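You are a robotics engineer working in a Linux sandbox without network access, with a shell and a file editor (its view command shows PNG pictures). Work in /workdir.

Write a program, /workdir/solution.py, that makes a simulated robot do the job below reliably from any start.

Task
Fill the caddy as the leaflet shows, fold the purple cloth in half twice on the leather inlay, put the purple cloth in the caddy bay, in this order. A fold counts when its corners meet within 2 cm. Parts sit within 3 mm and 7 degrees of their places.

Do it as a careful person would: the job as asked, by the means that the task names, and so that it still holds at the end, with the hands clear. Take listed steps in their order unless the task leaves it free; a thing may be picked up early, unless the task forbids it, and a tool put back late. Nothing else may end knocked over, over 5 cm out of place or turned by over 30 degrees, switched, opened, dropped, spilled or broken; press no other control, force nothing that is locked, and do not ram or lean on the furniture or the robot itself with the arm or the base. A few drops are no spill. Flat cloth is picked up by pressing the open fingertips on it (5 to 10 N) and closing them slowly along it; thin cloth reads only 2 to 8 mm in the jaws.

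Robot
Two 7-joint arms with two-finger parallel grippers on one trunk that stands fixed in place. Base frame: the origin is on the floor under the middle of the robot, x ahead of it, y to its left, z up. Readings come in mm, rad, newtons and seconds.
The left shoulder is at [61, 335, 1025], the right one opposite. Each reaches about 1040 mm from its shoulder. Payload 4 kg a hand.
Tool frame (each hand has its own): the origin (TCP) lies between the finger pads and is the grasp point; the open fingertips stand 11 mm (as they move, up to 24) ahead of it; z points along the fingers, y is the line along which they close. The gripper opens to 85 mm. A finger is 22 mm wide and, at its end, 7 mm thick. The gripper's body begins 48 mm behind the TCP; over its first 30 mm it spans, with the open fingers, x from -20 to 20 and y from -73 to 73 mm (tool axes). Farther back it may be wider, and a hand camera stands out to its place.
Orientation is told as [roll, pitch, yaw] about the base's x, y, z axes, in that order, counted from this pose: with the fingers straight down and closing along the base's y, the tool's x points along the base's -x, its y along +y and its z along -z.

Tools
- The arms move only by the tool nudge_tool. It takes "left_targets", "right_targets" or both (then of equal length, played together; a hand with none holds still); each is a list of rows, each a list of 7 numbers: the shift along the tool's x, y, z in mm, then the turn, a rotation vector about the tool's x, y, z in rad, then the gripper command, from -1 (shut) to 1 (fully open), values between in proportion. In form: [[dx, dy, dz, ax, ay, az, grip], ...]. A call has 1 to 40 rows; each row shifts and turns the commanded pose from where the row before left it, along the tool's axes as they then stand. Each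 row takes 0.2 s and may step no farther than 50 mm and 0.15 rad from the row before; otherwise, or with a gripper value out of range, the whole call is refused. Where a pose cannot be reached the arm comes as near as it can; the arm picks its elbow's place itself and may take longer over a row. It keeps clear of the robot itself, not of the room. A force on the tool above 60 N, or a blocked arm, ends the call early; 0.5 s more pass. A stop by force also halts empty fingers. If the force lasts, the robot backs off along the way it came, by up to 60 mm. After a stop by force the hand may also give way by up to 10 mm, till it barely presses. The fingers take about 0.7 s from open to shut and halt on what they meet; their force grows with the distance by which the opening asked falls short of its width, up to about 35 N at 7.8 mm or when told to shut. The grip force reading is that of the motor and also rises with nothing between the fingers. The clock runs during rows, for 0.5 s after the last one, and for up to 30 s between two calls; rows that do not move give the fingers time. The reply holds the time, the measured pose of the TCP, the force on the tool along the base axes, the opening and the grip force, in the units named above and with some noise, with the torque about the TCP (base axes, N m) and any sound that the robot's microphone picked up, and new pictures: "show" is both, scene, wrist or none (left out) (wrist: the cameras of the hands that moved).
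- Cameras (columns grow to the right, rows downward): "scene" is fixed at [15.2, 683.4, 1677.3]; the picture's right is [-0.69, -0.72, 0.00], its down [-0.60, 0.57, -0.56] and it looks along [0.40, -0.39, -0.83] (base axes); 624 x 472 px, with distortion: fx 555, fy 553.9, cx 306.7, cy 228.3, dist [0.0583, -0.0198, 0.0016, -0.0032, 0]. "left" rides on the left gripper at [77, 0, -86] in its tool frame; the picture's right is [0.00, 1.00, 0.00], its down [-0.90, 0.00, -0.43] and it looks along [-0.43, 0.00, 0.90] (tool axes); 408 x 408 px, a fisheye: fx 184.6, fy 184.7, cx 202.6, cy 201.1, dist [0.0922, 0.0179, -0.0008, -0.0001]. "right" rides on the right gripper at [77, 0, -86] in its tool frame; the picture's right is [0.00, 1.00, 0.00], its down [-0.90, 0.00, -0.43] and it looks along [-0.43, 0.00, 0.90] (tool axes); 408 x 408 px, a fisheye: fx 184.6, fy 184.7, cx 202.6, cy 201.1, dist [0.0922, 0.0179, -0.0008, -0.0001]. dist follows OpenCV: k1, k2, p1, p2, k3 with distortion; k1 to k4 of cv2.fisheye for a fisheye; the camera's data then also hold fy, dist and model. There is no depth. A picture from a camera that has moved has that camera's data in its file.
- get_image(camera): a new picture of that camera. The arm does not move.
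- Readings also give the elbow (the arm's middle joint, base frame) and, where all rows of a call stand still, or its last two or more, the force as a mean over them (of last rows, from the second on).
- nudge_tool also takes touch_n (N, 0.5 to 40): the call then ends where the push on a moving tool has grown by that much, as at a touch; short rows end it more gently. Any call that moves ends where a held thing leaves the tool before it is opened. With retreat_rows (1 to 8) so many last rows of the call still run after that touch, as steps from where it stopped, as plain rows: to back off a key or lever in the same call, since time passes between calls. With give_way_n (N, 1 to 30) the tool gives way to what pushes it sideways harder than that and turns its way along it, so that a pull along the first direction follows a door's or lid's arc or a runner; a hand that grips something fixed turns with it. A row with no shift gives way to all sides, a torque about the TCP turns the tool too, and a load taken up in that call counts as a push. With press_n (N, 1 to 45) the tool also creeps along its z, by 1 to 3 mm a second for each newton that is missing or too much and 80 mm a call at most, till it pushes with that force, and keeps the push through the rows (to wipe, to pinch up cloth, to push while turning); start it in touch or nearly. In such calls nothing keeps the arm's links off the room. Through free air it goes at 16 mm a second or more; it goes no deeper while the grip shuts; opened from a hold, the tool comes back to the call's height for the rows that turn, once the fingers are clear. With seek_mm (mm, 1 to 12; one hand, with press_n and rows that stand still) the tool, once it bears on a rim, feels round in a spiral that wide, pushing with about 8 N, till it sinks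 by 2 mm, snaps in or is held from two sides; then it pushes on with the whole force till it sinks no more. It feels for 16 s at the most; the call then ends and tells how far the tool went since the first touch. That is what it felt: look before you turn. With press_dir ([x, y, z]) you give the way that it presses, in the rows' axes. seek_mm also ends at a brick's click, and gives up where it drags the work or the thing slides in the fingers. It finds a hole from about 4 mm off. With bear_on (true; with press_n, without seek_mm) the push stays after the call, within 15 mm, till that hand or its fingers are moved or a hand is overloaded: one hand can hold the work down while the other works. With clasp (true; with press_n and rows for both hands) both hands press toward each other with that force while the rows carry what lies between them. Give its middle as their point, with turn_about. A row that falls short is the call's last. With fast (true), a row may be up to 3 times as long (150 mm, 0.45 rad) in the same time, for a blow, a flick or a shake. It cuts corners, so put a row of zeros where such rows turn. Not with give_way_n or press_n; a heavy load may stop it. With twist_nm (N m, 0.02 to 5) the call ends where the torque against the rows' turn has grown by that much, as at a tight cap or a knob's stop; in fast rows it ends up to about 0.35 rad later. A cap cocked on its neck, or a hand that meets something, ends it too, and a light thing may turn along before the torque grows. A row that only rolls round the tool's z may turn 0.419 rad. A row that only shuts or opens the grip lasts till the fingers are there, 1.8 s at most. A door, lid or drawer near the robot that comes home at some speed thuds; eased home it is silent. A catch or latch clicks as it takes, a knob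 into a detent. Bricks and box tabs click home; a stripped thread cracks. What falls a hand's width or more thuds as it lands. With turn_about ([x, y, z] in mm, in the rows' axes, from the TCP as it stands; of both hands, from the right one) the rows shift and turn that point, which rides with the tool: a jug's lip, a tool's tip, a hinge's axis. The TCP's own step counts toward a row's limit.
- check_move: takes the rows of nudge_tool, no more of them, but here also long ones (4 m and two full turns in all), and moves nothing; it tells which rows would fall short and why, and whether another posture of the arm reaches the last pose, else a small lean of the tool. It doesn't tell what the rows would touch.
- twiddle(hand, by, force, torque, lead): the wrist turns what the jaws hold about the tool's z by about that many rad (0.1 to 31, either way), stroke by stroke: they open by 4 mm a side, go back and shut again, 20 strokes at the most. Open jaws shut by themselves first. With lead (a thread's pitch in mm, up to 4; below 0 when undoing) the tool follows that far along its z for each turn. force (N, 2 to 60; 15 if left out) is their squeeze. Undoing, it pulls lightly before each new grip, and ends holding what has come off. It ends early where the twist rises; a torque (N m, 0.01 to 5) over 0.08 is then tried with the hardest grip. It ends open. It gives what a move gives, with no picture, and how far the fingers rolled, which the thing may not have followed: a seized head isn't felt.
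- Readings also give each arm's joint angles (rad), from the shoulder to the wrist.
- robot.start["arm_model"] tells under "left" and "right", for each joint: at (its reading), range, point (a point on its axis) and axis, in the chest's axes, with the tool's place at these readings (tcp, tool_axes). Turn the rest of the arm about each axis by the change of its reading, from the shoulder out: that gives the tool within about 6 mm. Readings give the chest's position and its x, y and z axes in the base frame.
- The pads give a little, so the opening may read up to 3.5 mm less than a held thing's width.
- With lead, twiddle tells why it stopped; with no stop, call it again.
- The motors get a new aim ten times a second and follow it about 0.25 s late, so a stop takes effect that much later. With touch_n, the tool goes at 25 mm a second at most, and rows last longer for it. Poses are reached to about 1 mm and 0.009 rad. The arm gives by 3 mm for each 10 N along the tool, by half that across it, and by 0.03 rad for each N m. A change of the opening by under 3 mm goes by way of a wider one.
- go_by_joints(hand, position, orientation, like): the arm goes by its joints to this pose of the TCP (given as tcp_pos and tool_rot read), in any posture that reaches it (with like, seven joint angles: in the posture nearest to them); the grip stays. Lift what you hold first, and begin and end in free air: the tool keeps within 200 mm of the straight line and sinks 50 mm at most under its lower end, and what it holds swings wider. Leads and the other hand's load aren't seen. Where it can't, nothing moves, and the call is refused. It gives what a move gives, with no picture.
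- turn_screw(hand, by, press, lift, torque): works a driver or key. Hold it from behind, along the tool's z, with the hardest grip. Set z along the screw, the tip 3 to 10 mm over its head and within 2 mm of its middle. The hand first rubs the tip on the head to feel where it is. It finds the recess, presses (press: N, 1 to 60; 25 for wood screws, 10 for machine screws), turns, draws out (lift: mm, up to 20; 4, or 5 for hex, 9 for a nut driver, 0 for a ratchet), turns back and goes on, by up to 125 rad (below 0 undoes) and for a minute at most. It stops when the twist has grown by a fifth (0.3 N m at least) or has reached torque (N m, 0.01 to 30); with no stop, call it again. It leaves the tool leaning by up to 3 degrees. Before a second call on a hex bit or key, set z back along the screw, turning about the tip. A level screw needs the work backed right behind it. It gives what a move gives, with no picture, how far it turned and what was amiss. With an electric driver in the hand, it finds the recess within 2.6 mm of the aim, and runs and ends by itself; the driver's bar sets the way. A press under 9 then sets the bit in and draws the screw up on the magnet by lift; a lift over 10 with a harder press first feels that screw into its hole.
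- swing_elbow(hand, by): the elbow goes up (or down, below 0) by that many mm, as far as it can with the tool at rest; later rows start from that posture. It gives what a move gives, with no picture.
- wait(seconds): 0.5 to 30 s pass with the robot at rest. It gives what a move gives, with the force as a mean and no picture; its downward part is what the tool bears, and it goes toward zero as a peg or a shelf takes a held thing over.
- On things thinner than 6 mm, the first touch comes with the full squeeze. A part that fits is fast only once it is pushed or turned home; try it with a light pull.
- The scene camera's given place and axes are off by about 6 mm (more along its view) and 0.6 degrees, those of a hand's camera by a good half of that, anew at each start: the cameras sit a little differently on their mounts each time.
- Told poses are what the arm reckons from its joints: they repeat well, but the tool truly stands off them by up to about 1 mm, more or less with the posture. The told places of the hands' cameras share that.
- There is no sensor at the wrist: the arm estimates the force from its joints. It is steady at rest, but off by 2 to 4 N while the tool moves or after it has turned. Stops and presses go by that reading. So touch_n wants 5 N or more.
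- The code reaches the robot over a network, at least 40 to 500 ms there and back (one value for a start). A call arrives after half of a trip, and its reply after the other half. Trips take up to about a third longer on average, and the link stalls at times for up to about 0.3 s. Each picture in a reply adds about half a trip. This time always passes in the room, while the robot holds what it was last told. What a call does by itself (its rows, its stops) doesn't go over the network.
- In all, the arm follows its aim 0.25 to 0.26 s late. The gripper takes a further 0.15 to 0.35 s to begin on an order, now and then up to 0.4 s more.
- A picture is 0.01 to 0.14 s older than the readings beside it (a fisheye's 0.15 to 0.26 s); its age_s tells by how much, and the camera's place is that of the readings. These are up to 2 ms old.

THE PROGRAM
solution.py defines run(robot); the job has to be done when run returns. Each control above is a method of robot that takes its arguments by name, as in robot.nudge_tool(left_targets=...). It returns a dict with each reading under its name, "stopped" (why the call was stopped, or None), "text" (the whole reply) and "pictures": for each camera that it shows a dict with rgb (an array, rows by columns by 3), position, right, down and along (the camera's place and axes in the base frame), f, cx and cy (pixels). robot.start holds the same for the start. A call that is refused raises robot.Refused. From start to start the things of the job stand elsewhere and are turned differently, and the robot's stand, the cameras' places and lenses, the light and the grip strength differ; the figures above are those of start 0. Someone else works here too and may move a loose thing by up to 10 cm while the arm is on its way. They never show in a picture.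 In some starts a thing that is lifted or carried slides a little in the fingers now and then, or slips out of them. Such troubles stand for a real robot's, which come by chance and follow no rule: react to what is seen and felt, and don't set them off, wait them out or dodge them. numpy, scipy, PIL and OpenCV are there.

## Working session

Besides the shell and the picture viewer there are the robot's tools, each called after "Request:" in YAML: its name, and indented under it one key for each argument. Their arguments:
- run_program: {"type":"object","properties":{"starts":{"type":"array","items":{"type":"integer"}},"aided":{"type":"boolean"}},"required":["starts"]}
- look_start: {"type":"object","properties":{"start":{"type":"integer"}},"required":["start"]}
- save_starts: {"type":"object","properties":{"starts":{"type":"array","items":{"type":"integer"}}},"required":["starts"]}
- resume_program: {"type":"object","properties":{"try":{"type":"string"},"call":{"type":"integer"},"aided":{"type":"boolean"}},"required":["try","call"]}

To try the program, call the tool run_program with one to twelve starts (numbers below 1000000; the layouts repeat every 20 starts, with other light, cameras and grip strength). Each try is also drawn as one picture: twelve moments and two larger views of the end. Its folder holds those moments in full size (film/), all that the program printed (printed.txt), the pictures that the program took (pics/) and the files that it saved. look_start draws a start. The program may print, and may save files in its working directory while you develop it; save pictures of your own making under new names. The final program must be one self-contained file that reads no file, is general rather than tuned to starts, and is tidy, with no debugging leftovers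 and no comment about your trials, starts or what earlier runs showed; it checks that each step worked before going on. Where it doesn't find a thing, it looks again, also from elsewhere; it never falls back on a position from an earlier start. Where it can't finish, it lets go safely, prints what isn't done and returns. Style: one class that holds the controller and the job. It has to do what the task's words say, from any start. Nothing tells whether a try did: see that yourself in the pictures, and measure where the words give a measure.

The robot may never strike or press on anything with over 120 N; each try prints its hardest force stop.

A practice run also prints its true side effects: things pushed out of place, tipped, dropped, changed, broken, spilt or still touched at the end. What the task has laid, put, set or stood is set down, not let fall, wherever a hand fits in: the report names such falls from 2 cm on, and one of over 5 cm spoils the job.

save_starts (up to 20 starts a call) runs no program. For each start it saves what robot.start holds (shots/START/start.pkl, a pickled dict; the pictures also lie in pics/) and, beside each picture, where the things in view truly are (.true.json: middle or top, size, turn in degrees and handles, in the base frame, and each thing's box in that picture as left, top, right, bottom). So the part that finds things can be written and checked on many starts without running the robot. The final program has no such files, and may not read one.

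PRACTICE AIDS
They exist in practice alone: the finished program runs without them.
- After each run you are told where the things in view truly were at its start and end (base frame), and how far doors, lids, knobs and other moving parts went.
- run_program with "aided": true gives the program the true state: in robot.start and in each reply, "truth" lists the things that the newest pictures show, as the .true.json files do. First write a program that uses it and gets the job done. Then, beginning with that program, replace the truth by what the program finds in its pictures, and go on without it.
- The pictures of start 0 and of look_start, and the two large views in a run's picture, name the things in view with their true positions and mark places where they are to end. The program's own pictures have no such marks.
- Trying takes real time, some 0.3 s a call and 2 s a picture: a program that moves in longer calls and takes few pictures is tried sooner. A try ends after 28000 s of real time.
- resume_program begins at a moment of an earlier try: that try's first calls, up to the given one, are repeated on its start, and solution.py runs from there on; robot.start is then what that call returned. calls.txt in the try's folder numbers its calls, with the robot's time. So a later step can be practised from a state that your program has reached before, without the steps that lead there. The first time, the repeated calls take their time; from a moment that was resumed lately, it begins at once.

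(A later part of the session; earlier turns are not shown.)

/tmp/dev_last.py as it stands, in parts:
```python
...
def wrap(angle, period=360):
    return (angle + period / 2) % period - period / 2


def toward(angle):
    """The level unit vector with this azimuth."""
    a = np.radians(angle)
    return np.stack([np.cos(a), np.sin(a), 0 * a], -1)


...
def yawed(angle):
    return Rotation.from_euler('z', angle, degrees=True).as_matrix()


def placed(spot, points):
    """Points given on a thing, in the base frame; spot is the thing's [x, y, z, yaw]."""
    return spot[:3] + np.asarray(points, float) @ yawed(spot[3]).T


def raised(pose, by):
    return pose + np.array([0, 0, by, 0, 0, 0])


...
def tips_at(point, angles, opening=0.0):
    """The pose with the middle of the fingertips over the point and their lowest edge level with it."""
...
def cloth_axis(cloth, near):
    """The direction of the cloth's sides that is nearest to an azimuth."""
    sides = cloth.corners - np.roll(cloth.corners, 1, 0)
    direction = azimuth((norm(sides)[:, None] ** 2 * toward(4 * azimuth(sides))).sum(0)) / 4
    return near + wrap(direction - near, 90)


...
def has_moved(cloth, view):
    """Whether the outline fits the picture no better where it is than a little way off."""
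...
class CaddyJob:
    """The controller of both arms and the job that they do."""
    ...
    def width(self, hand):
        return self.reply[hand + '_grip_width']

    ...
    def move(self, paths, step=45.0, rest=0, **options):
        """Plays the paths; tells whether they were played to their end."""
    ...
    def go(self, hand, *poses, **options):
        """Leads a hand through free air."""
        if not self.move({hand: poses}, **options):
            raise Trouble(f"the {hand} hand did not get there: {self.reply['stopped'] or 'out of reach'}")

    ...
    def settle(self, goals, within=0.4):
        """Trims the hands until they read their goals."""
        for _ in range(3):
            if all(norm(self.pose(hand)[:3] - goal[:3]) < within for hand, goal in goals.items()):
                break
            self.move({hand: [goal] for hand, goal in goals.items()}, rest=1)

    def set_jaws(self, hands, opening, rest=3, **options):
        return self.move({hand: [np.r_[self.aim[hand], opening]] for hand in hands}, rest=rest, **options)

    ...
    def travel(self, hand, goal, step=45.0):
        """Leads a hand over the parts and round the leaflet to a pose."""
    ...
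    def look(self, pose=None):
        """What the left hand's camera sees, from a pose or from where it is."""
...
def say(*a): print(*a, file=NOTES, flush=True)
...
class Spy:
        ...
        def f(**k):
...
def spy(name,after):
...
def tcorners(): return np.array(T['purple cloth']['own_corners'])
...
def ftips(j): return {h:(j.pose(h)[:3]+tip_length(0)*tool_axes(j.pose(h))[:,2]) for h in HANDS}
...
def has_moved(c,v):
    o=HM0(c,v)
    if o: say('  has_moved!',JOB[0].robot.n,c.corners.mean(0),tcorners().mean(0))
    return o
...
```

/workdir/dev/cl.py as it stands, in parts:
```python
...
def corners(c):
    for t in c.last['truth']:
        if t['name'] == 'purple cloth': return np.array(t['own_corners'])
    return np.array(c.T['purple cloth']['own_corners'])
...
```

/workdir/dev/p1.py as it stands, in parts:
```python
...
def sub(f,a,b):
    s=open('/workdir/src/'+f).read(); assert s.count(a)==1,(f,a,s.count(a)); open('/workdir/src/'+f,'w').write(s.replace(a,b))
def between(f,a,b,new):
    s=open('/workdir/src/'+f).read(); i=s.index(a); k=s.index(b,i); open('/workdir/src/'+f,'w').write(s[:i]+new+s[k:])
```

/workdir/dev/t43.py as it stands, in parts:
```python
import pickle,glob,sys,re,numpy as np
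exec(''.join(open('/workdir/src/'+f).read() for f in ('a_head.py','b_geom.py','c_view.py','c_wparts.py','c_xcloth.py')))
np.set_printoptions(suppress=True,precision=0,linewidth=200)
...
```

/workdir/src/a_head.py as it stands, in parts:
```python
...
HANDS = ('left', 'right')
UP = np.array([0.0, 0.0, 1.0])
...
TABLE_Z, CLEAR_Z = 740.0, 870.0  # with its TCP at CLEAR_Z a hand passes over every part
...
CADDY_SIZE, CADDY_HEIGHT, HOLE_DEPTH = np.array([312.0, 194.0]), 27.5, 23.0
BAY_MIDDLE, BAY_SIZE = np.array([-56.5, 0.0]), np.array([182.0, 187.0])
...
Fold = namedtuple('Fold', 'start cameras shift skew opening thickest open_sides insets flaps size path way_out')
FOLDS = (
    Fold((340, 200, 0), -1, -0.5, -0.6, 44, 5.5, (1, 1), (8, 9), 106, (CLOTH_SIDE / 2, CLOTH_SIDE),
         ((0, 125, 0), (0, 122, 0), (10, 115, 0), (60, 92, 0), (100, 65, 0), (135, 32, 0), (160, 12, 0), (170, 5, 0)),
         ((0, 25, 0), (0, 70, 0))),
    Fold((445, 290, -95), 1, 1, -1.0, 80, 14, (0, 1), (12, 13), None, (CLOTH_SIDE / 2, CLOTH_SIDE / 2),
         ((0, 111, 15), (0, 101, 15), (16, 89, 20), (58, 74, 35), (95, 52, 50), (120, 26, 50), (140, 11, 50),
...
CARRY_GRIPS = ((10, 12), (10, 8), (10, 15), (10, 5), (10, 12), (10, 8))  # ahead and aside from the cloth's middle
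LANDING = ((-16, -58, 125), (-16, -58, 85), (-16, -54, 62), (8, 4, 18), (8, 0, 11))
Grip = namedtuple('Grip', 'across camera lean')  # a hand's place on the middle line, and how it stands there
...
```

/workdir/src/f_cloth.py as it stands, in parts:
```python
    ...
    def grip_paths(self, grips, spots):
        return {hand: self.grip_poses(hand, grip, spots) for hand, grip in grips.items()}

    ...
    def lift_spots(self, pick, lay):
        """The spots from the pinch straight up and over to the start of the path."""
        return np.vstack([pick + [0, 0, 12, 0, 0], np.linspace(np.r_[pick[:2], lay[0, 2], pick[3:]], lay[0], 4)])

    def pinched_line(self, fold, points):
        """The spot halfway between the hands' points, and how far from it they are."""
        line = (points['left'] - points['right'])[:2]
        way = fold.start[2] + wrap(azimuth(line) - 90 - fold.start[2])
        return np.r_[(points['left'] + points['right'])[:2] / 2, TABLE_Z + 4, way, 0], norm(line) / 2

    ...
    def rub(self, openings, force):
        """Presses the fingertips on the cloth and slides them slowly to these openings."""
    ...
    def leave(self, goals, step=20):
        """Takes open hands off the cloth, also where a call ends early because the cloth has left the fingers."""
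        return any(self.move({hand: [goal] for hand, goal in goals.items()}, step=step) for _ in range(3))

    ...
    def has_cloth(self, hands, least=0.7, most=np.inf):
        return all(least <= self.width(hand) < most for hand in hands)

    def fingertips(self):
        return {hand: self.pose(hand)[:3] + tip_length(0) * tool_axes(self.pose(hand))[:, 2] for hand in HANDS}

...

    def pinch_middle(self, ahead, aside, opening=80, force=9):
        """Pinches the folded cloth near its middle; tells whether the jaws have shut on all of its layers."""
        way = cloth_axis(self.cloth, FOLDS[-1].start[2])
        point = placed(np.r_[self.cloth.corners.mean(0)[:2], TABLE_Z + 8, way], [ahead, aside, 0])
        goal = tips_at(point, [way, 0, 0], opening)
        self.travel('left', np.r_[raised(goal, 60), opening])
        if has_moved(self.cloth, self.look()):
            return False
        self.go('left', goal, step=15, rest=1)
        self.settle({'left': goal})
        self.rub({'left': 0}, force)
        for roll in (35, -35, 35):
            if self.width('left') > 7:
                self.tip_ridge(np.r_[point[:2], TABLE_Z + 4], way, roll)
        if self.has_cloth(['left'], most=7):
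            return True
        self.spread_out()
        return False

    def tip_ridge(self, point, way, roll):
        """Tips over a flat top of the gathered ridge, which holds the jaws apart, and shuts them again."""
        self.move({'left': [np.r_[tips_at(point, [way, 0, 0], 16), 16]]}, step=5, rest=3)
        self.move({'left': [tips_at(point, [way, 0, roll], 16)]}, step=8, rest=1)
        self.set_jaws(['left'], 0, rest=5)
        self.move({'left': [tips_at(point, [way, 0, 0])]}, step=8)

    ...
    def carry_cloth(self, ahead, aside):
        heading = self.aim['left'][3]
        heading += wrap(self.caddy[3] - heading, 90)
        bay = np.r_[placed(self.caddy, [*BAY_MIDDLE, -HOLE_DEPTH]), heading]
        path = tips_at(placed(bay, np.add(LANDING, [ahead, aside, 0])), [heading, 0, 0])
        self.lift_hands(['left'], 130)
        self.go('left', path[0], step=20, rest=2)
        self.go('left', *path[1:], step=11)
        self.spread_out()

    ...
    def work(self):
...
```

View /workdir/v/a.png

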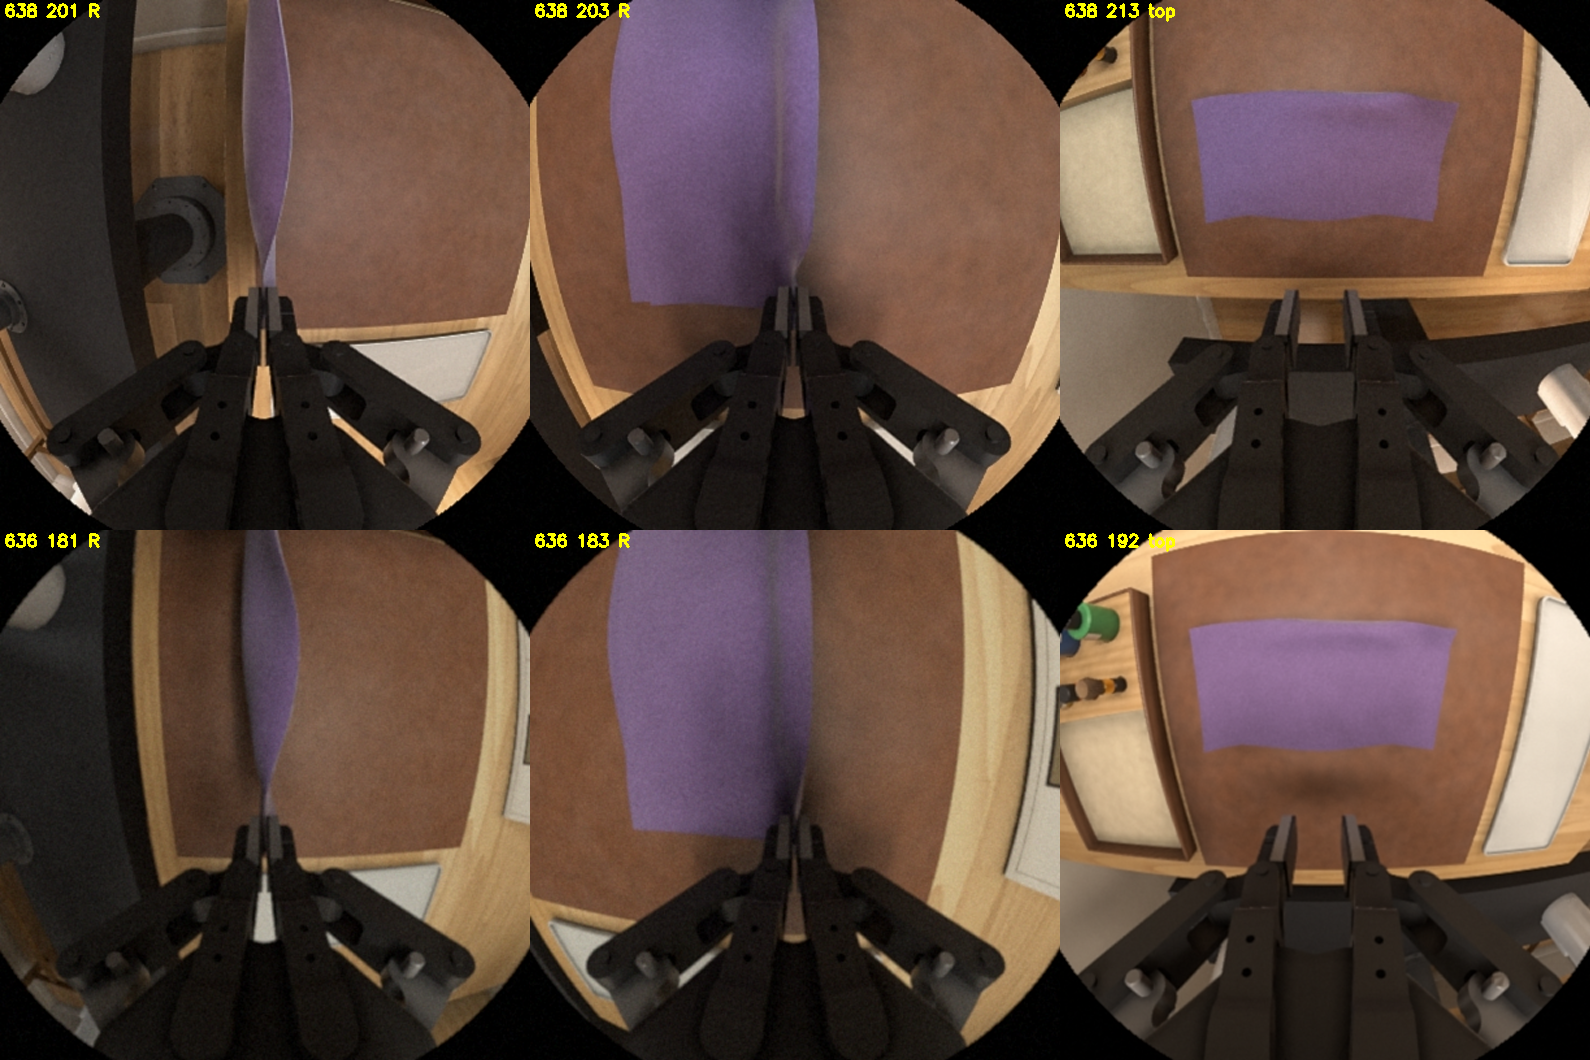

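```bash
cd /workdir; cp -r src src_102; python - <<'P'
exec(open('/workdir/dev/p1.py').read())
sub('a_head.py',"Fold((445, 290, -95), 1, 1, -1.0, 80,","Fold((445, 290, -95), 1, 1, -0.5, 80,")
sub('a_head.py',"LANDING = (","CARRY_TURN = 12  # fingers that close a little askew gather a ridge with a round top\nLANDING = (")
between('f_cloth.py',"    def pinch_middle(","    def tip_ridge(",'''    def pinch_middle(self, ahead, aside):
        """Pinches the folded cloth near its middle; tells whether the jaws have shut on all of its layers."""
        way = cloth_axis(self.cloth, FOLDS[-1].start[2])
        point = placed(np.r_[self.cloth.corners.mean(0)[:2], TABLE_Z + 8, way], [ahead, aside, 0])
        goal = tips_at(point, [way + CARRY_TURN, 0, 0], 80)
        self.travel('left', np.r_[raised(goal, 60), 80])
        if has_moved(self.cloth, self.look()):
            return False
        self.go('left', goal, step=15, rest=1)
        self.settle({'left': goal})
        self.rub({'left': 0}, 9)
        for roll in (35, -35):
            if self.width('left') > 7:
                self.tip_ridge(np.r_[point[:2], TABLE_Z + 4], goal[3], roll)
        if self.has_cloth(['left'], most=7):
            return True
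        self.spread_out()
        return False

''')
between('f_cloth.py',"        heading = self.aim['left'][3]\n","        self.lift_hands(['left'], 130)",'''        way = self.aim['left'][3] - CARRY_TURN
        way += wrap(self.caddy[3] - way, 90)
        bay = np.r_[placed(self.caddy, [*BAY_MIDDLE, -HOLE_DEPTH]), way]
        path = tips_at(placed(bay, np.add(LANDING, [ahead, aside, 0])), [way + CARRY_TURN, 0, 0])
''')
P
cat > dev/m37.py <<'P'
PATHS=dict(A=FOLDS[0].path,
 B=((0,125,0),(0,122,0),(10,115,5),(60,92,20),(100,65,35),(135,32,45),(160,12,45),(170,5,45)),
 C=((0,125,0),(0,120,0),(10,112,0),(50,105,0),(90,88,0),(125,62,0),(158,30,0),(180,12,0),(190,5,0)),
 D=((0,125,0),(0,120,0),(5,112,0),(35,92,0),(70,65,0),(105,32,0),(130,12,0),(140,5,0)))
I=lambda x:' '.join('%d'%v for v in np.round(x))
def lay(j,fold,grips,lay):
    pick,half=j.pinched_line(fold,j.fingertips())
    grips={hand:grip._replace(across=np.sign(grip.across)*(half-0.5)) for hand,grip in grips.items()}
    j.move(j.grip_paths(grips,j.lift_spots(pick,lay)),step=15,rest=2)
    out=[]
    for k,name in enumerate('ABCDA' if fold.flaps else ''):
        p=np.array(PATHS[name],float); start=np.r_[lay[0,:2],TABLE_Z+1,lay[0,3]]
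        sp=np.c_[placed(start,p[:,[0,0,1]]*[1,0,1]),np.full(len(p),start[3]),p[:,2]]
        if k:
            j.move(j.grip_paths(grips,[np.r_[last[:2],sp[0,2],last[3],0],sp[0]]),step=18,rest=2)
        if k==4: break
        ok=j.move(j.grip_paths(grips,sp[1:]),step=15); last=sp[-1]
        j.move({'right':[j.aim['right']]},show='wrist'); D=tcorners()@yawed(start[3])
        out.append('%s%s %s, %s'%(name,'' if ok else '!',I((D[3]-D[0])[:2]),I((D[2]-D[1])[:2])))
    if out: say('    lays',j.robot.n,' | '.join(out))
    j.move(j.grip_paths(grips,lay[1:]),step=15)
    j.set_jaws(HANDS,24)
    for ahead,up,roll in fold.way_out:
        spot=lay[-1]+[*(ahead*toward(lay[-1,3])+up*UP),0,roll]
        j.leave({hand:poses[0] for hand,poses in j.grip_paths(grips,spot).items()},step=12)
def cq(j,tag):
    j.move({'left':[j.aim['left']]},show='wrist'); C=tcorners()[[3,0,1,2]]; D=(C-ftips(j)['left'])@yawed(j.aim['left'][3]-CARRY_TURN)
    say('    '+tag,j.robot.n,'w',j.width('left'),'al',I(D[:,0]),'ac',I(D[:,1]),'z',I(D[:,2]))
def cwatch():
    so=CaddyJob.spread_out; go=CaddyJob.go; lh=CaddyJob.lift_hands
    def spread_out(j):
        cq(j,'cdown'); so(j)
    def lift_hands(j,hands,by):
        if by==130: cq(j,'cpin')
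        lh(j,hands,by)
    def go2(j,hand,*poses,**k):
        go(j,hand,*poses,**k)
        if k==dict(step=20,rest=2) and j.cloth: cq(j,'chang')
    CaddyJob.spread_out=spread_out; CaddyJob.lift_hands=lift_hands; CaddyJob.go=go2
def main(j):
    CaddyJob.lay=lay
    spy('are_even',lambda j,o,f,fold:say('    flaps',f.round().astype(int).tolist(),o))
    cwatch(); j.work()
P
./mk.sh m37
```

```text
(no output)
```

Request:
run_program:
  starts: [638,725,739,741,701,706,708,710,919,921,905,909]
  aided: true

```text
start 638: the program ran to its end; ended at 625 s after 271 calls; force stops 0; side effects: none; picture: runs/103_start638/film.png
truly, at the start (base frame, mm): silver dip jar middle [577.0, -83.0, 769.0], turned -129.0 degrees; polish bottle middle [362.0, 93.0, 780.0], turned -129.0 degrees; rinse bottle middle [401.0, -248.0, 777.0], turned -95.0 degrees; rouge stick middle [362.0, 11.0, 769.0], turned 98.0 degrees; swab tube middle [316.0, -90.0, 772.0], turned -141.0 degrees; wax stick middle [657.0, -76.0, 774.0], turned -151.0 degrees; dusting brush middle [529.0, -172.0, 776.0], turned 33.0 degrees; purple cloth middle [566.0, 131.0, 740.0], its own corners [[402.0, 212.0, 741.0], [480.0, -24.0, 741.0], [721.0, 52.0, 741.0], [643.0, 289.0, 742.0]], 100% lying open; leather inlay top [520.0, 180.0, 740.0], turned -90.0 degrees; caddy bay top [459.0, 470.0, 745.0], turned -90.0 degrees; caddy middle [515.0, 470.0, 754.0], turned -90.0 degrees; grey goods tray middle [515.0, -95.0, 745.0], turned -90.0 degrees; silver care set leaflet middle [861.0, 183.0, 873.0], turned -82.0 degrees
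truly, at the end (base frame, mm): silver dip jar middle [639.0, 530.0, 770.0], turned -131.0 degrees; polish bottle middle [642.0, 466.0, 785.0], turned 179.0 degrees; rinse bottle middle [642.0, 407.0, 782.0], turned -102.0 degrees; rouge stick middle [581.0, 535.0, 774.0], turned 107.0 degrees; swab tube middle [582.0, 487.0, 777.0], turned -170.0 degrees; wax stick middle [581.0, 442.0, 775.0], turned -149.0 degrees; dusting brush middle [580.0, 400.0, 781.0], turned 13.0 degrees; purple cloth middle [455.0, 464.0, 751.0], its own corners [[389.0, 521.0, 749.0], [395.0, 512.0, 746.0], [403.0, 521.0, 746.0], [393.0, 523.0, 746.0]], 26% lying open; leather inlay top [520.0, 180.0, 740.0], turned -90.0 degrees; caddy bay top [459.0, 470.0, 745.0], turned -90.0 degrees; caddy middle [515.0, 470.0, 754.0], turned -90.0 degrees
The caddy is filled and the folded cloth lies in its bay.

start 725: the program ran to its end; ended at 640 s after 297 calls; force stops 0; side effects: none; picture: runs/103_start725/film.png
truly, at the start (base frame, mm): silver dip jar middle [776.0, -57.0, 765.0], turned -7.0 degrees; polish bottle middle [453.0, -70.0, 784.0], turned -68.0 degrees; rinse bottle middle [548.0, -197.0, 777.0], turned -88.0 degrees; rouge stick middle [370.0, -169.0, 769.0], turned -134.0 degrees; swab tube middle [388.0, -38.0, 772.0], turned -109.0 degrees; wax stick middle [645.0, -82.0, 774.0], turned 52.0 degrees; dusting brush middle [716.0, 122.0, 776.0], turned -76.0 degrees; purple cloth middle [580.0, 127.0, 740.0], its own corners [[445.0, 251.0, 741.0], [454.0, 1.0, 741.0], [706.0, 8.0, 741.0], [697.0, 257.0, 742.0]], 100% lying open; leather inlay top [570.0, 180.0, 740.0], turned -90.0 degrees; caddy bay top [508.0, 470.0, 745.0], turned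 -90.0 degrees; grey goods tray middle [565.0, -95.0, 745.0], turned -90.0 degrees; caddy middle [565.0, 470.0, 754.0], turned -90.0 degrees
truly, at the end (base frame, mm): silver dip jar middle [689.0, 531.0, 770.0], turned 54.0 degrees; polish bottle middle [691.0, 468.0, 785.0], turned -121.0 degrees; rinse bottle middle [692.0, 409.0, 782.0], turned -110.0 degrees; rouge stick middle [631.0, 537.0, 774.0], turned -113.0 degrees; swab tube middle [632.0, 488.0, 777.0], turned -151.0 degrees; wax stick middle [631.0, 444.0, 775.0], turned 58.0 degrees; dusting brush middle [630.0, 402.0, 781.0], turned -111.0 degrees; purple cloth middle [489.0, 459.0, 754.0], its own corners [[438.0, 522.0, 750.0], [433.0, 509.0, 746.0], [440.0, 517.0, 747.0], [433.0, 520.0, 747.0]], 22% lying open; leather inlay top [570.0, 180.0, 740.0], turned -90.0 degrees; caddy bay top [508.0, 470.0, 745.0], turned -90.0 degrees; caddy middle [565.0, 470.0, 754.0], turned -90.0 degrees
Looking again: the left hand did not get there: stopped in row 4 (left hand): the held thing left the tool; the commanded pose is now the measured one.
The caddy is filled and the folded cloth lies in its bay.

start 739: the program ran to its end; ended at 607 s after 281 calls; force stops 0; side effects: none; picture: runs/103_start739/film.png
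truly, at the start (base frame, mm): silver dip jar middle [360.0, -97.0, 769.0], turned -25.0 degrees; polish bottle middle [574.0, -7.0, 780.0], turned -80.0 degrees; rinse bottle middle [409.0, 58.0, 778.0], turned 100.0 degrees; rouge stick middle [506.0, 36.0, 770.0], turned 169.0 degrees; swab tube middle [417.0, -243.0, 772.0], turned -116.0 degrees; wax stick middle [484.0, -121.0, 774.0], turned 159.0 degrees; dusting brush middle [380.0, -19.0, 776.0], turned 82.0 degrees; purple cloth middle [427.0, 141.0, 740.0], its own corners [[263.0, 223.0, 741.0], [341.0, -14.0, 741.0], [581.0, 62.0, 741.0], [504.0, 298.0, 742.0]], 100% lying open; leather inlay top [420.0, 180.0, 740.0], turned -90.0 degrees; caddy bay top [359.0, 470.0, 745.0], turned -90.0 degrees; grey goods tray middle [415.0, -95.0, 745.0], turned -90.0 degrees; caddy middle [415.0, 470.0, 754.0], turned -90.0 degrees; silver care set leaflet middle [732.0, 180.0, 873.0], turned -85.0 degrees
truly, at the end (base frame, mm): silver dip jar middle [540.0, 529.0, 770.0], turned -20.0 degrees; polish bottle middle [541.0, 466.0, 785.0], turned -136.0 degrees; rinse bottle middle [542.0, 408.0, 782.0], turned 103.0 degrees; rouge stick middle [481.0, 536.0, 774.0], turned 168.0 degrees; swab tube middle [481.0, 488.0, 777.0], turned -142.0 degrees; wax stick middle [481.0, 443.0, 775.0], turned -176.0 degrees; dusting brush middle [480.0, 401.0, 781.0], turned 155.0 degrees; purple cloth middle [349.0, 462.0, 752.0], its own corners [[296.0, 528.0, 749.0], [294.0, 515.0, 746.0], [302.0, 522.0, 746.0], [296.0, 526.0, 747.0]], 24% lying open; leather inlay top [420.0, 180.0, 740.0], turned -90.0 degrees; caddy bay top [359.0, 470.0, 745.0], turned -90.0 degrees; caddy middle [415.0, 470.0, 754.0], turned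 -90.0 degrees
The caddy is filled and the folded cloth lies in its bay.

start 741: the program ran to its end; ended at 561 s after 265 calls; force stops 0; side effects: none; picture: runs/103_start741/film.png
truly, at the start (base frame, mm): silver dip jar middle [315.0, 94.0, 765.0], turned -146.0 degrees; polish bottle middle [469.0, 126.0, 781.0], turned 57.0 degrees; rinse bottle middle [457.0, -129.0, 777.0], turned 115.0 degrees; rouge stick middle [281.0, -82.0, 773.0], turned -134.0 degrees; swab tube middle [557.0, -22.0, 776.0], turned 141.0 degrees; wax stick middle [341.0, -49.0, 774.0], turned -45.0 degrees; dusting brush middle [375.0, -237.0, 776.0], turned 149.0 degrees; purple cloth middle [422.0, 228.0, 740.0], its own corners [[294.0, 359.0, 741.0], [289.0, 110.0, 740.0], [542.0, 103.0, 741.0], [546.0, 352.0, 742.0]], 100% lying open; leather inlay top [420.0, 230.0, 740.0], turned -90.0 degrees; caddy bay top [359.0, 520.0, 745.0], turned -90.0 degrees; grey goods tray middle [415.0, -44.0, 745.0], turned -90.0 degrees; caddy middle [415.0, 520.0, 754.0], turned -90.0 degrees; silver care set leaflet middle [764.0, 305.0, 873.0], turned -85.0 degrees
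truly, at the end (base frame, mm): silver dip jar middle [539.0, 579.0, 770.0], turned -151.0 degrees; polish bottle middle [540.0, 517.0, 785.0], turned -1.0 degrees; rinse bottle middle [541.0, 458.0, 782.0], turned 112.0 degrees; rouge stick middle [481.0, 586.0, 774.0], turned -146.0 degrees; swab tube middle [481.0, 538.0, 777.0], turned 112.0 degrees; wax stick middle [482.0, 493.0, 775.0], turned -15.0 degrees; dusting brush middle [480.0, 450.0, 781.0], turned 121.0 degrees; purple cloth middle [352.0, 517.0, 753.0], its own corners [[321.0, 584.0, 748.0], [296.0, 572.0, 746.0], [293.0, 577.0, 747.0], [315.0, 581.0, 746.0]], 25% lying open; leather inlay top [420.0, 230.0, 740.0], turned -90.0 degrees; caddy bay top [359.0, 520.0, 745.0], turned -90.0 degrees; caddy middle [415.0, 520.0, 754.0], turned -90.0 degrees
The caddy is filled and the folded cloth lies in its bay.

start 701: the program ran to its end; ended at 572 s after 248 calls; force stops 0; side effects: none; picture: runs/103_start701/film.png
truly, at the start (base frame, mm): silver dip jar middle [315.0, 94.0, 765.0], turned -146.0 degrees; polish bottle middle [469.0, 126.0, 781.0], turned 57.0 degrees; rinse bottle middle [457.0, -129.0, 777.0], turned 115.0 degrees; rouge stick middle [281.0, -82.0, 773.0], turned -134.0 degrees; swab tube middle [557.0, -22.0, 776.0], turned 141.0 degrees; wax stick middle [341.0, -49.0, 774.0], turned -45.0 degrees; dusting brush middle [375.0, -237.0, 776.0], turned 149.0 degrees; purple cloth middle [422.0, 228.0, 740.0], its own corners [[294.0, 359.0, 741.0], [289.0, 110.0, 740.0], [542.0, 103.0, 741.0], [546.0, 352.0, 742.0]], 100% lying open; leather inlay top [420.0, 230.0, 740.0], turned -90.0 degrees; caddy bay top [359.0, 520.0, 745.0], turned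 -90.0 degrees; caddy middle [415.0, 520.0, 754.0], turned -90.0 degrees; grey goods tray middle [415.0, -44.0, 745.0], turned -90.0 degrees; silver care set leaflet middle [764.0, 305.0, 873.0], turned -85.0 degrees
truly, at the end (base frame, mm): silver dip jar middle [539.0, 580.0, 770.0], turned -156.0 degrees; polish bottle middle [542.0, 517.0, 785.0], turned -1.0 degrees; rinse bottle middle [542.0, 458.0, 782.0], turned 119.0 degrees; rouge stick middle [481.0, 586.0, 774.0], turned -131.0 degrees; swab tube middle [482.0, 537.0, 777.0], turned 112.0 degrees; wax stick middle [481.0, 493.0, 775.0], turned -15.0 degrees; dusting brush middle [480.0, 450.0, 781.0], turned 121.0 degrees; purple cloth middle [359.0, 510.0, 751.0], its own corners [[295.0, 571.0, 749.0], [300.0, 560.0, 746.0], [307.0, 567.0, 747.0], [302.0, 571.0, 747.0]], 24% lying open; leather inlay top [420.0, 230.0, 740.0], turned -90.0 degrees; caddy bay top [359.0, 520.0, 745.0], turned -90.0 degrees; caddy middle [415.0, 520.0, 754.0], turned -90.0 degrees
The caddy is filled and the folded cloth lies in its bay.

start 706: the program ran to its end; ended at 605 s after 285 calls; force stops 0; side effects: none; picture: runs/103_start706/film.png
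truly, at the start (base frame, mm): silver dip jar middle [429.0, 116.0, 765.0], turned -97.0 degrees; polish bottle middle [512.0, -31.0, 784.0], turned -177.0 degrees; rinse bottle middle [608.0, -1.0, 781.0], turned 150.0 degrees; rouge stick middle [414.0, 27.0, 773.0], turned -170.0 degrees; swab tube middle [375.0, -144.0, 772.0], turned -132.0 degrees; wax stick middle [362.0, -48.0, 774.0], turned 126.0 degrees; dusting brush middle [469.0, 27.0, 780.0], turned 104.0 degrees; purple cloth middle [472.0, 252.0, 740.0], its own corners [[353.0, 390.0, 741.0], [333.0, 142.0, 741.0], [584.0, 118.0, 741.0], [604.0, 367.0, 742.0]], 100% lying open; leather inlay top [470.0, 280.0, 740.0], turned -90.0 degrees; caddy bay top [408.0, 570.0, 745.0], turned -90.0 degrees; caddy middle [465.0, 570.0, 754.0], turned -90.0 degrees
truly, at the end (base frame, mm): silver dip jar middle [589.0, 630.0, 770.0], turned -102.0 degrees; polish bottle middle [591.0, 568.0, 785.0], turned 145.0 degrees; rinse bottle middle [591.0, 508.0, 782.0], turned 156.0 degrees; rouge stick middle [531.0, 637.0, 774.0], turned -173.0 degrees; swab tube middle [531.0, 589.0, 777.0], turned -149.0 degrees; wax stick middle [531.0, 544.0, 775.0], turned 157.0 degrees; dusting brush middle [530.0, 500.0, 781.0], turned 176.0 degrees; purple cloth middle [409.0, 563.0, 751.0], its own corners [[348.0, 623.0, 749.0], [347.0, 609.0, 746.0], [353.0, 618.0, 747.0], [343.0, 620.0, 747.0]], 26% lying open; leather inlay top [470.0, 280.0, 740.0], turned -90.0 degrees; caddy bay top [408.0, 570.0, 745.0], turned -90.0 degrees; caddy middle [465.0, 570.0, 754.0], turned -90.0 degrees
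Looking again: the polish bottle is not in the fingers.
The caddy is filled and the folded cloth lies in its bay.

start 708: the program ran to its end; ended at 551 s after 254 calls; force stops 0; side effects: none; picture: runs/103_start708/film.png
truly, at the start (base frame, mm): silver dip jar middle [445.0, -189.0, 765.0], turned 156.0 degrees; polish bottle middle [399.0, 60.0, 780.0], turned 91.0 degrees; rinse bottle middle [267.0, 188.0, 777.0], turned -26.0 degrees; rouge stick middle [385.0, -64.0, 773.0], turned 25.0 degrees; swab tube middle [504.0, 142.0, 773.0], turned 110.0 degrees; wax stick middle [447.0, -73.0, 774.0], turned -45.0 degrees; dusting brush middle [490.0, -64.0, 780.0], turned 142.0 degrees; purple cloth middle [421.0, 229.0, 740.0], its own corners [[294.0, 359.0, 741.0], [289.0, 110.0, 741.0], [542.0, 103.0, 741.0], [546.0, 352.0, 742.0]], 100% lying open; leather inlay top [420.0, 230.0, 740.0], turned -90.0 degrees; caddy bay top [358.0, 520.0, 745.0], turned -90.0 degrees; grey goods tray middle [415.0, -45.0, 745.0], turned -90.0 degrees; caddy middle [415.0, 520.0, 754.0], turned -90.0 degrees
truly, at the end (base frame, mm): silver dip jar middle [539.0, 580.0, 770.0], turned 162.0 degrees; polish bottle middle [541.0, 517.0, 785.0], turned 46.0 degrees; rinse bottle middle [542.0, 458.0, 782.0], turned -21.0 degrees; rouge stick middle [480.0, 586.0, 774.0], turned 32.0 degrees; swab tube middle [481.0, 537.0, 777.0], turned 69.0 degrees; wax stick middle [481.0, 493.0, 775.0], turned -52.0 degrees; dusting brush middle [480.0, 451.0, 781.0], turned 125.0 degrees; purple cloth middle [355.0, 513.0, 751.0], its own corners [[297.0, 574.0, 749.0], [298.0, 569.0, 746.0], [305.0, 573.0, 746.0], [297.0, 575.0, 747.0]], 25%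 lying open; leather inlay top [420.0, 230.0, 740.0], turned -90.0 degrees; caddy bay top [358.0, 520.0, 745.0], turned -90.0 degrees; caddy middle [415.0, 520.0, 754.0], turned -90.0 degrees
The caddy is filled and the folded cloth lies in its bay.

start 710: the program ran to its end; ended at 541 s after 260 calls; force stops 0; side effects: none; picture: runs/103_start710/film.png
truly, at the start (base frame, mm): silver dip jar middle [321.0, -196.0, 765.0], turned 103.0 degrees; polish bottle middle [481.0, 4.0, 781.0], turned -25.0 degrees; rinse bottle middle [420.0, -127.0, 781.0], turned -12.0 degrees; rouge stick middle [607.0, 28.0, 770.0], turned 55.0 degrees; swab tube middle [591.0, -105.0, 776.0], turned 128.0 degrees; wax stick middle [678.0, -4.0, 770.0], turned 111.0 degrees; dusting brush middle [503.0, -149.0, 780.0], turned 77.0 degrees; purple cloth middle [580.0, 118.0, 740.0], its own corners [[426.0, 217.0, 741.0], [477.0, -27.0, 741.0], [725.0, 22.0, 741.0], [674.0, 266.0, 742.0]], 100% lying open; leather inlay top [520.0, 130.0, 740.0], turned -90.0 degrees; caddy bay top [458.0, 420.0, 745.0], turned -90.0 degrees; caddy middle [515.0, 420.0, 754.0], turned -90.0 degrees; grey goods tray middle [515.0, -145.0, 745.0], turned -90.0 degrees; silver care set leaflet middle [855.0, 158.0, 873.0], turned -88.0 degrees
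truly, at the end (base frame, mm): silver dip jar middle [640.0, 480.0, 770.0], turned 111.0 degrees; polish bottle middle [641.0, 417.0, 785.0], turned -68.0 degrees; rinse bottle middle [642.0, 358.0, 782.0], turned -18.0 degrees; rouge stick middle [581.0, 486.0, 774.0], turned 56.0 degrees; swab tube middle [580.0, 438.0, 777.0], turned 87.0 degrees; wax stick middle [581.0, 393.0, 775.0], turned 116.0 degrees; dusting brush middle [580.0, 352.0, 781.0], turned 157.0 degrees; purple cloth middle [456.0, 411.0, 750.0], its own corners [[389.0, 473.0, 747.0], [405.0, 463.0, 746.0], [408.0, 472.0, 746.0], [397.0, 473.0, 746.0]], 26% lying open; leather inlay top [520.0, 130.0, 740.0], turned -90.0 degrees; caddy bay top [458.0, 420.0, 745.0], turned -90.0 degrees; caddy middle [515.0, 420.0, 754.0], turned -90.0 degrees
The caddy is filled and the folded cloth lies in its bay.

start 919: the program ran to its end; ended at 555 s after 257 calls; force stops 0; side effects: none; picture: runs/103_start919/film.png
truly, at the start (base frame, mm): silver dip jar middle [360.0, -97.0, 769.0], turned -25.0 degrees; polish bottle middle [574.0, -7.0, 780.0], turned -80.0 degrees; rinse bottle middle [409.0, 58.0, 778.0], turned 100.0 degrees; rouge stick middle [506.0, 36.0, 770.0], turned 169.0 degrees; swab tube middle [417.0, -243.0, 772.0], turned -116.0 degrees; wax stick middle [484.0, -121.0, 774.0], turned 159.0 degrees; dusting brush middle [380.0, -19.0, 776.0], turned 82.0 degrees; purple cloth middle [427.0, 141.0, 740.0], its own corners [[263.0, 223.0, 741.0], [341.0, -14.0, 741.0], [581.0, 62.0, 741.0], [504.0, 298.0, 742.0]], 100% lying open; leather inlay top [420.0, 180.0, 740.0], turned -90.0 degrees; caddy bay top [358.0, 470.0, 745.0], turned -90.0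 degrees; caddy middle [415.0, 470.0, 754.0], turned -90.0 degrees; grey goods tray middle [415.0, -95.0, 745.0], turned -90.0 degrees; silver care set leaflet middle [732.0, 181.0, 873.0], turned -85.0 degrees
truly, at the end (base frame, mm): silver dip jar middle [540.0, 529.0, 770.0], turned -20.0 degrees; polish bottle middle [543.0, 465.0, 785.0], turned -135.0 degrees; rinse bottle middle [543.0, 406.0, 782.0], turned 103.0 degrees; rouge stick middle [482.0, 535.0, 774.0], turned 171.0 degrees; swab tube middle [482.0, 487.0, 777.0], turned -142.0 degrees; wax stick middle [484.0, 441.0, 775.0], turned -169.0 degrees; dusting brush middle [483.0, 398.0, 781.0], turned 159.0 degrees; purple cloth middle [367.0, 462.0, 756.0], its own corners [[325.0, 527.0, 750.0], [315.0, 515.0, 746.0], [324.0, 522.0, 747.0], [320.0, 526.0, 747.0]], 20% lying open; leather inlay top [420.0, 180.0, 740.0], turned -90.0 degrees; caddy bay top [360.0, 467.0, 745.0], turned -90.0 degrees; caddy middle [417.0, 467.0, 754.0], turned -90.0 degrees
The caddy is filled and the folded cloth lies in its bay.

start 921: the program ran to its end; ended at 522 s after 246 calls; force stops 0; side effects: none; picture: runs/103_start921/film.png
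truly, at the start (base frame, mm): silver dip jar middle [315.0, 94.0, 765.0], turned -146.0 degrees; polish bottle middle [469.0, 126.0, 781.0], turned 57.0 degrees; rinse bottle middle [457.0, -129.0, 777.0], turned 115.0 degrees; rouge stick middle [281.0, -82.0, 773.0], turned -134.0 degrees; swab tube middle [557.0, -22.0, 776.0], turned 141.0 degrees; wax stick middle [341.0, -49.0, 774.0], turned -45.0 degrees; dusting brush middle [375.0, -237.0, 776.0], turned 149.0 degrees; purple cloth middle [422.0, 228.0, 740.0], its own corners [[294.0, 359.0, 741.0], [289.0, 110.0, 740.0], [542.0, 103.0, 741.0], [546.0, 352.0, 742.0]], 100% lying open; leather inlay top [420.0, 230.0, 740.0], turned -90.0 degrees; caddy bay top [359.0, 520.0, 745.0], turned -90.0 degrees; caddy middle [415.0, 520.0, 754.0], turned -90.0 degrees; grey goods tray middle [415.0, -44.0, 745.0], turned -90.0 degrees; silver care set leaflet middle [764.0, 305.0, 873.0], turned -85.0 degrees
truly, at the end (base frame, mm): silver dip jar middle [539.0, 580.0, 770.0], turned -151.0 degrees; polish bottle middle [541.0, 517.0, 785.0], turned 0.0 degrees; rinse bottle middle [542.0, 458.0, 782.0], turned 120.0 degrees; rouge stick middle [482.0, 585.0, 774.0], turned -130.0 degrees; swab tube middle [480.0, 538.0, 777.0], turned 112.0 degrees; wax stick middle [481.0, 493.0, 775.0], turned -15.0 degrees; dusting brush middle [480.0, 450.0, 781.0], turned 121.0 degrees; purple cloth middle [347.0, 513.0, 752.0], its own corners [[309.0, 577.0, 748.0], [276.0, 562.0, 746.0], [281.0, 571.0, 747.0], [317.0, 580.0, 747.0]], 27% lying open; leather inlay top [420.0, 230.0, 740.0], turned -90.0 degrees; caddy bay top [359.0, 520.0, 745.0], turned -90.0 degrees; caddy middle [415.0, 520.0, 754.0], turned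 -90.0 degrees
The caddy is filled and the folded cloth lies in its bay.

start 905: the program ran to its end; ended at 615 s after 253 calls; force stops 0; side effects: none; picture: runs/103_start905/film.png
truly, at the start (base frame, mm): silver dip jar middle [776.0, -57.0, 765.0], turned -7.0 degrees; polish bottle middle [453.0, -70.0, 784.0], turned -68.0 degrees; rinse bottle middle [548.0, -198.0, 777.0], turned -89.0 degrees; rouge stick middle [370.0, -169.0, 769.0], turned -134.0 degrees; swab tube middle [388.0, -38.0, 772.0], turned -109.0 degrees; wax stick middle [645.0, -82.0, 774.0], turned 52.0 degrees; dusting brush middle [716.0, 121.0, 776.0], turned -76.0 degrees; purple cloth middle [580.0, 127.0, 740.0], its own corners [[445.0, 250.0, 741.0], [454.0, 1.0, 741.0], [706.0, 8.0, 741.0], [697.0, 256.0, 742.0]], 100% lying open; leather inlay top [570.0, 180.0, 740.0], turned -90.0 degrees; caddy bay top [509.0, 470.0, 745.0], turned -90.0 degrees; caddy middle [565.0, 470.0, 754.0], turned -90.0 degrees; silver care set leaflet middle [887.0, 261.0, 873.0], turned -83.0 degrees
truly, at the end (base frame, mm): silver dip jar middle [689.0, 529.0, 770.0], turned 54.0 degrees; polish bottle middle [692.0, 468.0, 785.0], turned -115.0 degrees; rinse bottle middle [692.0, 409.0, 782.0], turned -109.0 degrees; rouge stick middle [632.0, 536.0, 774.0], turned -115.0 degrees; swab tube middle [631.0, 489.0, 777.0], turned -151.0 degrees; wax stick middle [632.0, 443.0, 775.0], turned 54.0 degrees; dusting brush middle [630.0, 401.0, 781.0], turned -111.0 degrees; purple cloth middle [498.0, 461.0, 754.0], its own corners [[458.0, 528.0, 751.0], [456.0, 524.0, 746.0], [454.0, 525.0, 747.0], [474.0, 529.0, 748.0]], 21% lying open; leather inlay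 top [570.0, 180.0, 740.0], turned -90.0 degrees; caddy bay top [509.0, 470.0, 745.0], turned -90.0 degrees; caddy middle [565.0, 470.0, 754.0], turned -90.0 degrees
The caddy is filled and the folded cloth lies in its bay.

start 909: the program ran to its end; ended at 816 s after 406 calls; force stops 0; side effects: none; picture: runs/103_start909/film.png
truly, at the start (base frame, mm): silver dip jar middle [430.0, 55.0, 766.0], turned -124.0 degrees; polish bottle middle [585.0, 36.0, 780.0], turned -55.0 degrees; rinse bottle middle [410.0, -277.0, 777.0], turned 171.0 degrees; rouge stick middle [334.0, -119.0, 773.0], turned -28.0 degrees; swab tube middle [242.0, -19.0, 772.0], turned -53.0 degrees; wax stick middle [475.0, -51.0, 774.0], turned 131.0 degrees; dusting brush middle [242.0, -161.0, 776.0], turned -127.0 degrees; purple cloth middle [394.0, 142.0, 740.0], its own corners [[275.0, 281.0, 741.0], [255.0, 32.0, 741.0], [506.0, 10.0, 741.0], [526.0, 258.0, 742.0]], 100% lying open; leather inlay top [420.0, 180.0, 740.0], turned -90.0 degrees; caddy bay top [359.0, 470.0, 745.0], turned -90.0 degrees; caddy middle [415.0, 470.0, 754.0], turned -90.0 degrees; grey goods tray middle [415.0, -95.0, 745.0], turned -90.0 degrees; silver care set leaflet middle [738.0, 163.0, 873.0], turned -87.0 degrees
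truly, at the end (base frame, mm): silver dip jar middle [542.0, 536.0, 770.0], turned -124.0 degrees; polish bottle middle [544.0, 475.0, 785.0], turned -130.0 degrees; rinse bottle middle [544.0, 414.0, 782.0], turned 151.0 degrees; rouge stick middle [483.0, 543.0, 774.0], turned -19.0 degrees; swab tube middle [483.0, 495.0, 777.0], turned -75.0 degrees; wax stick middle [484.0, 450.0, 775.0], turned 174.0 degrees; dusting brush middle [484.0, 407.0, 781.0], turned -31.0 degrees; purple cloth middle [419.0, 161.0, 741.0], its own corners [[284.0, 285.0, 741.0], [303.0, 37.0, 741.0], [544.0, 42.0, 741.0], [533.0, 287.0, 742.0]], 100% lying open; leather inlay top [420.0, 180.0, 740.0], turned -90.0 degrees; caddy bay top [361.0, 476.0, 745.0], turned -90.0 degrees; grey goods tray middle [415.0, -95.0, 745.0], turned -90.0 degrees; caddy middle [417.0, 476.0, 754.0], turned -90.0 degrees; silver care set leaflet middle [738.0, 163.0, 873.0], turned -87.0 degrees
Stopped: the fingers do not get hold of the cloth. Not done: fold the cloth once; fold it again; put it in the bay.
```

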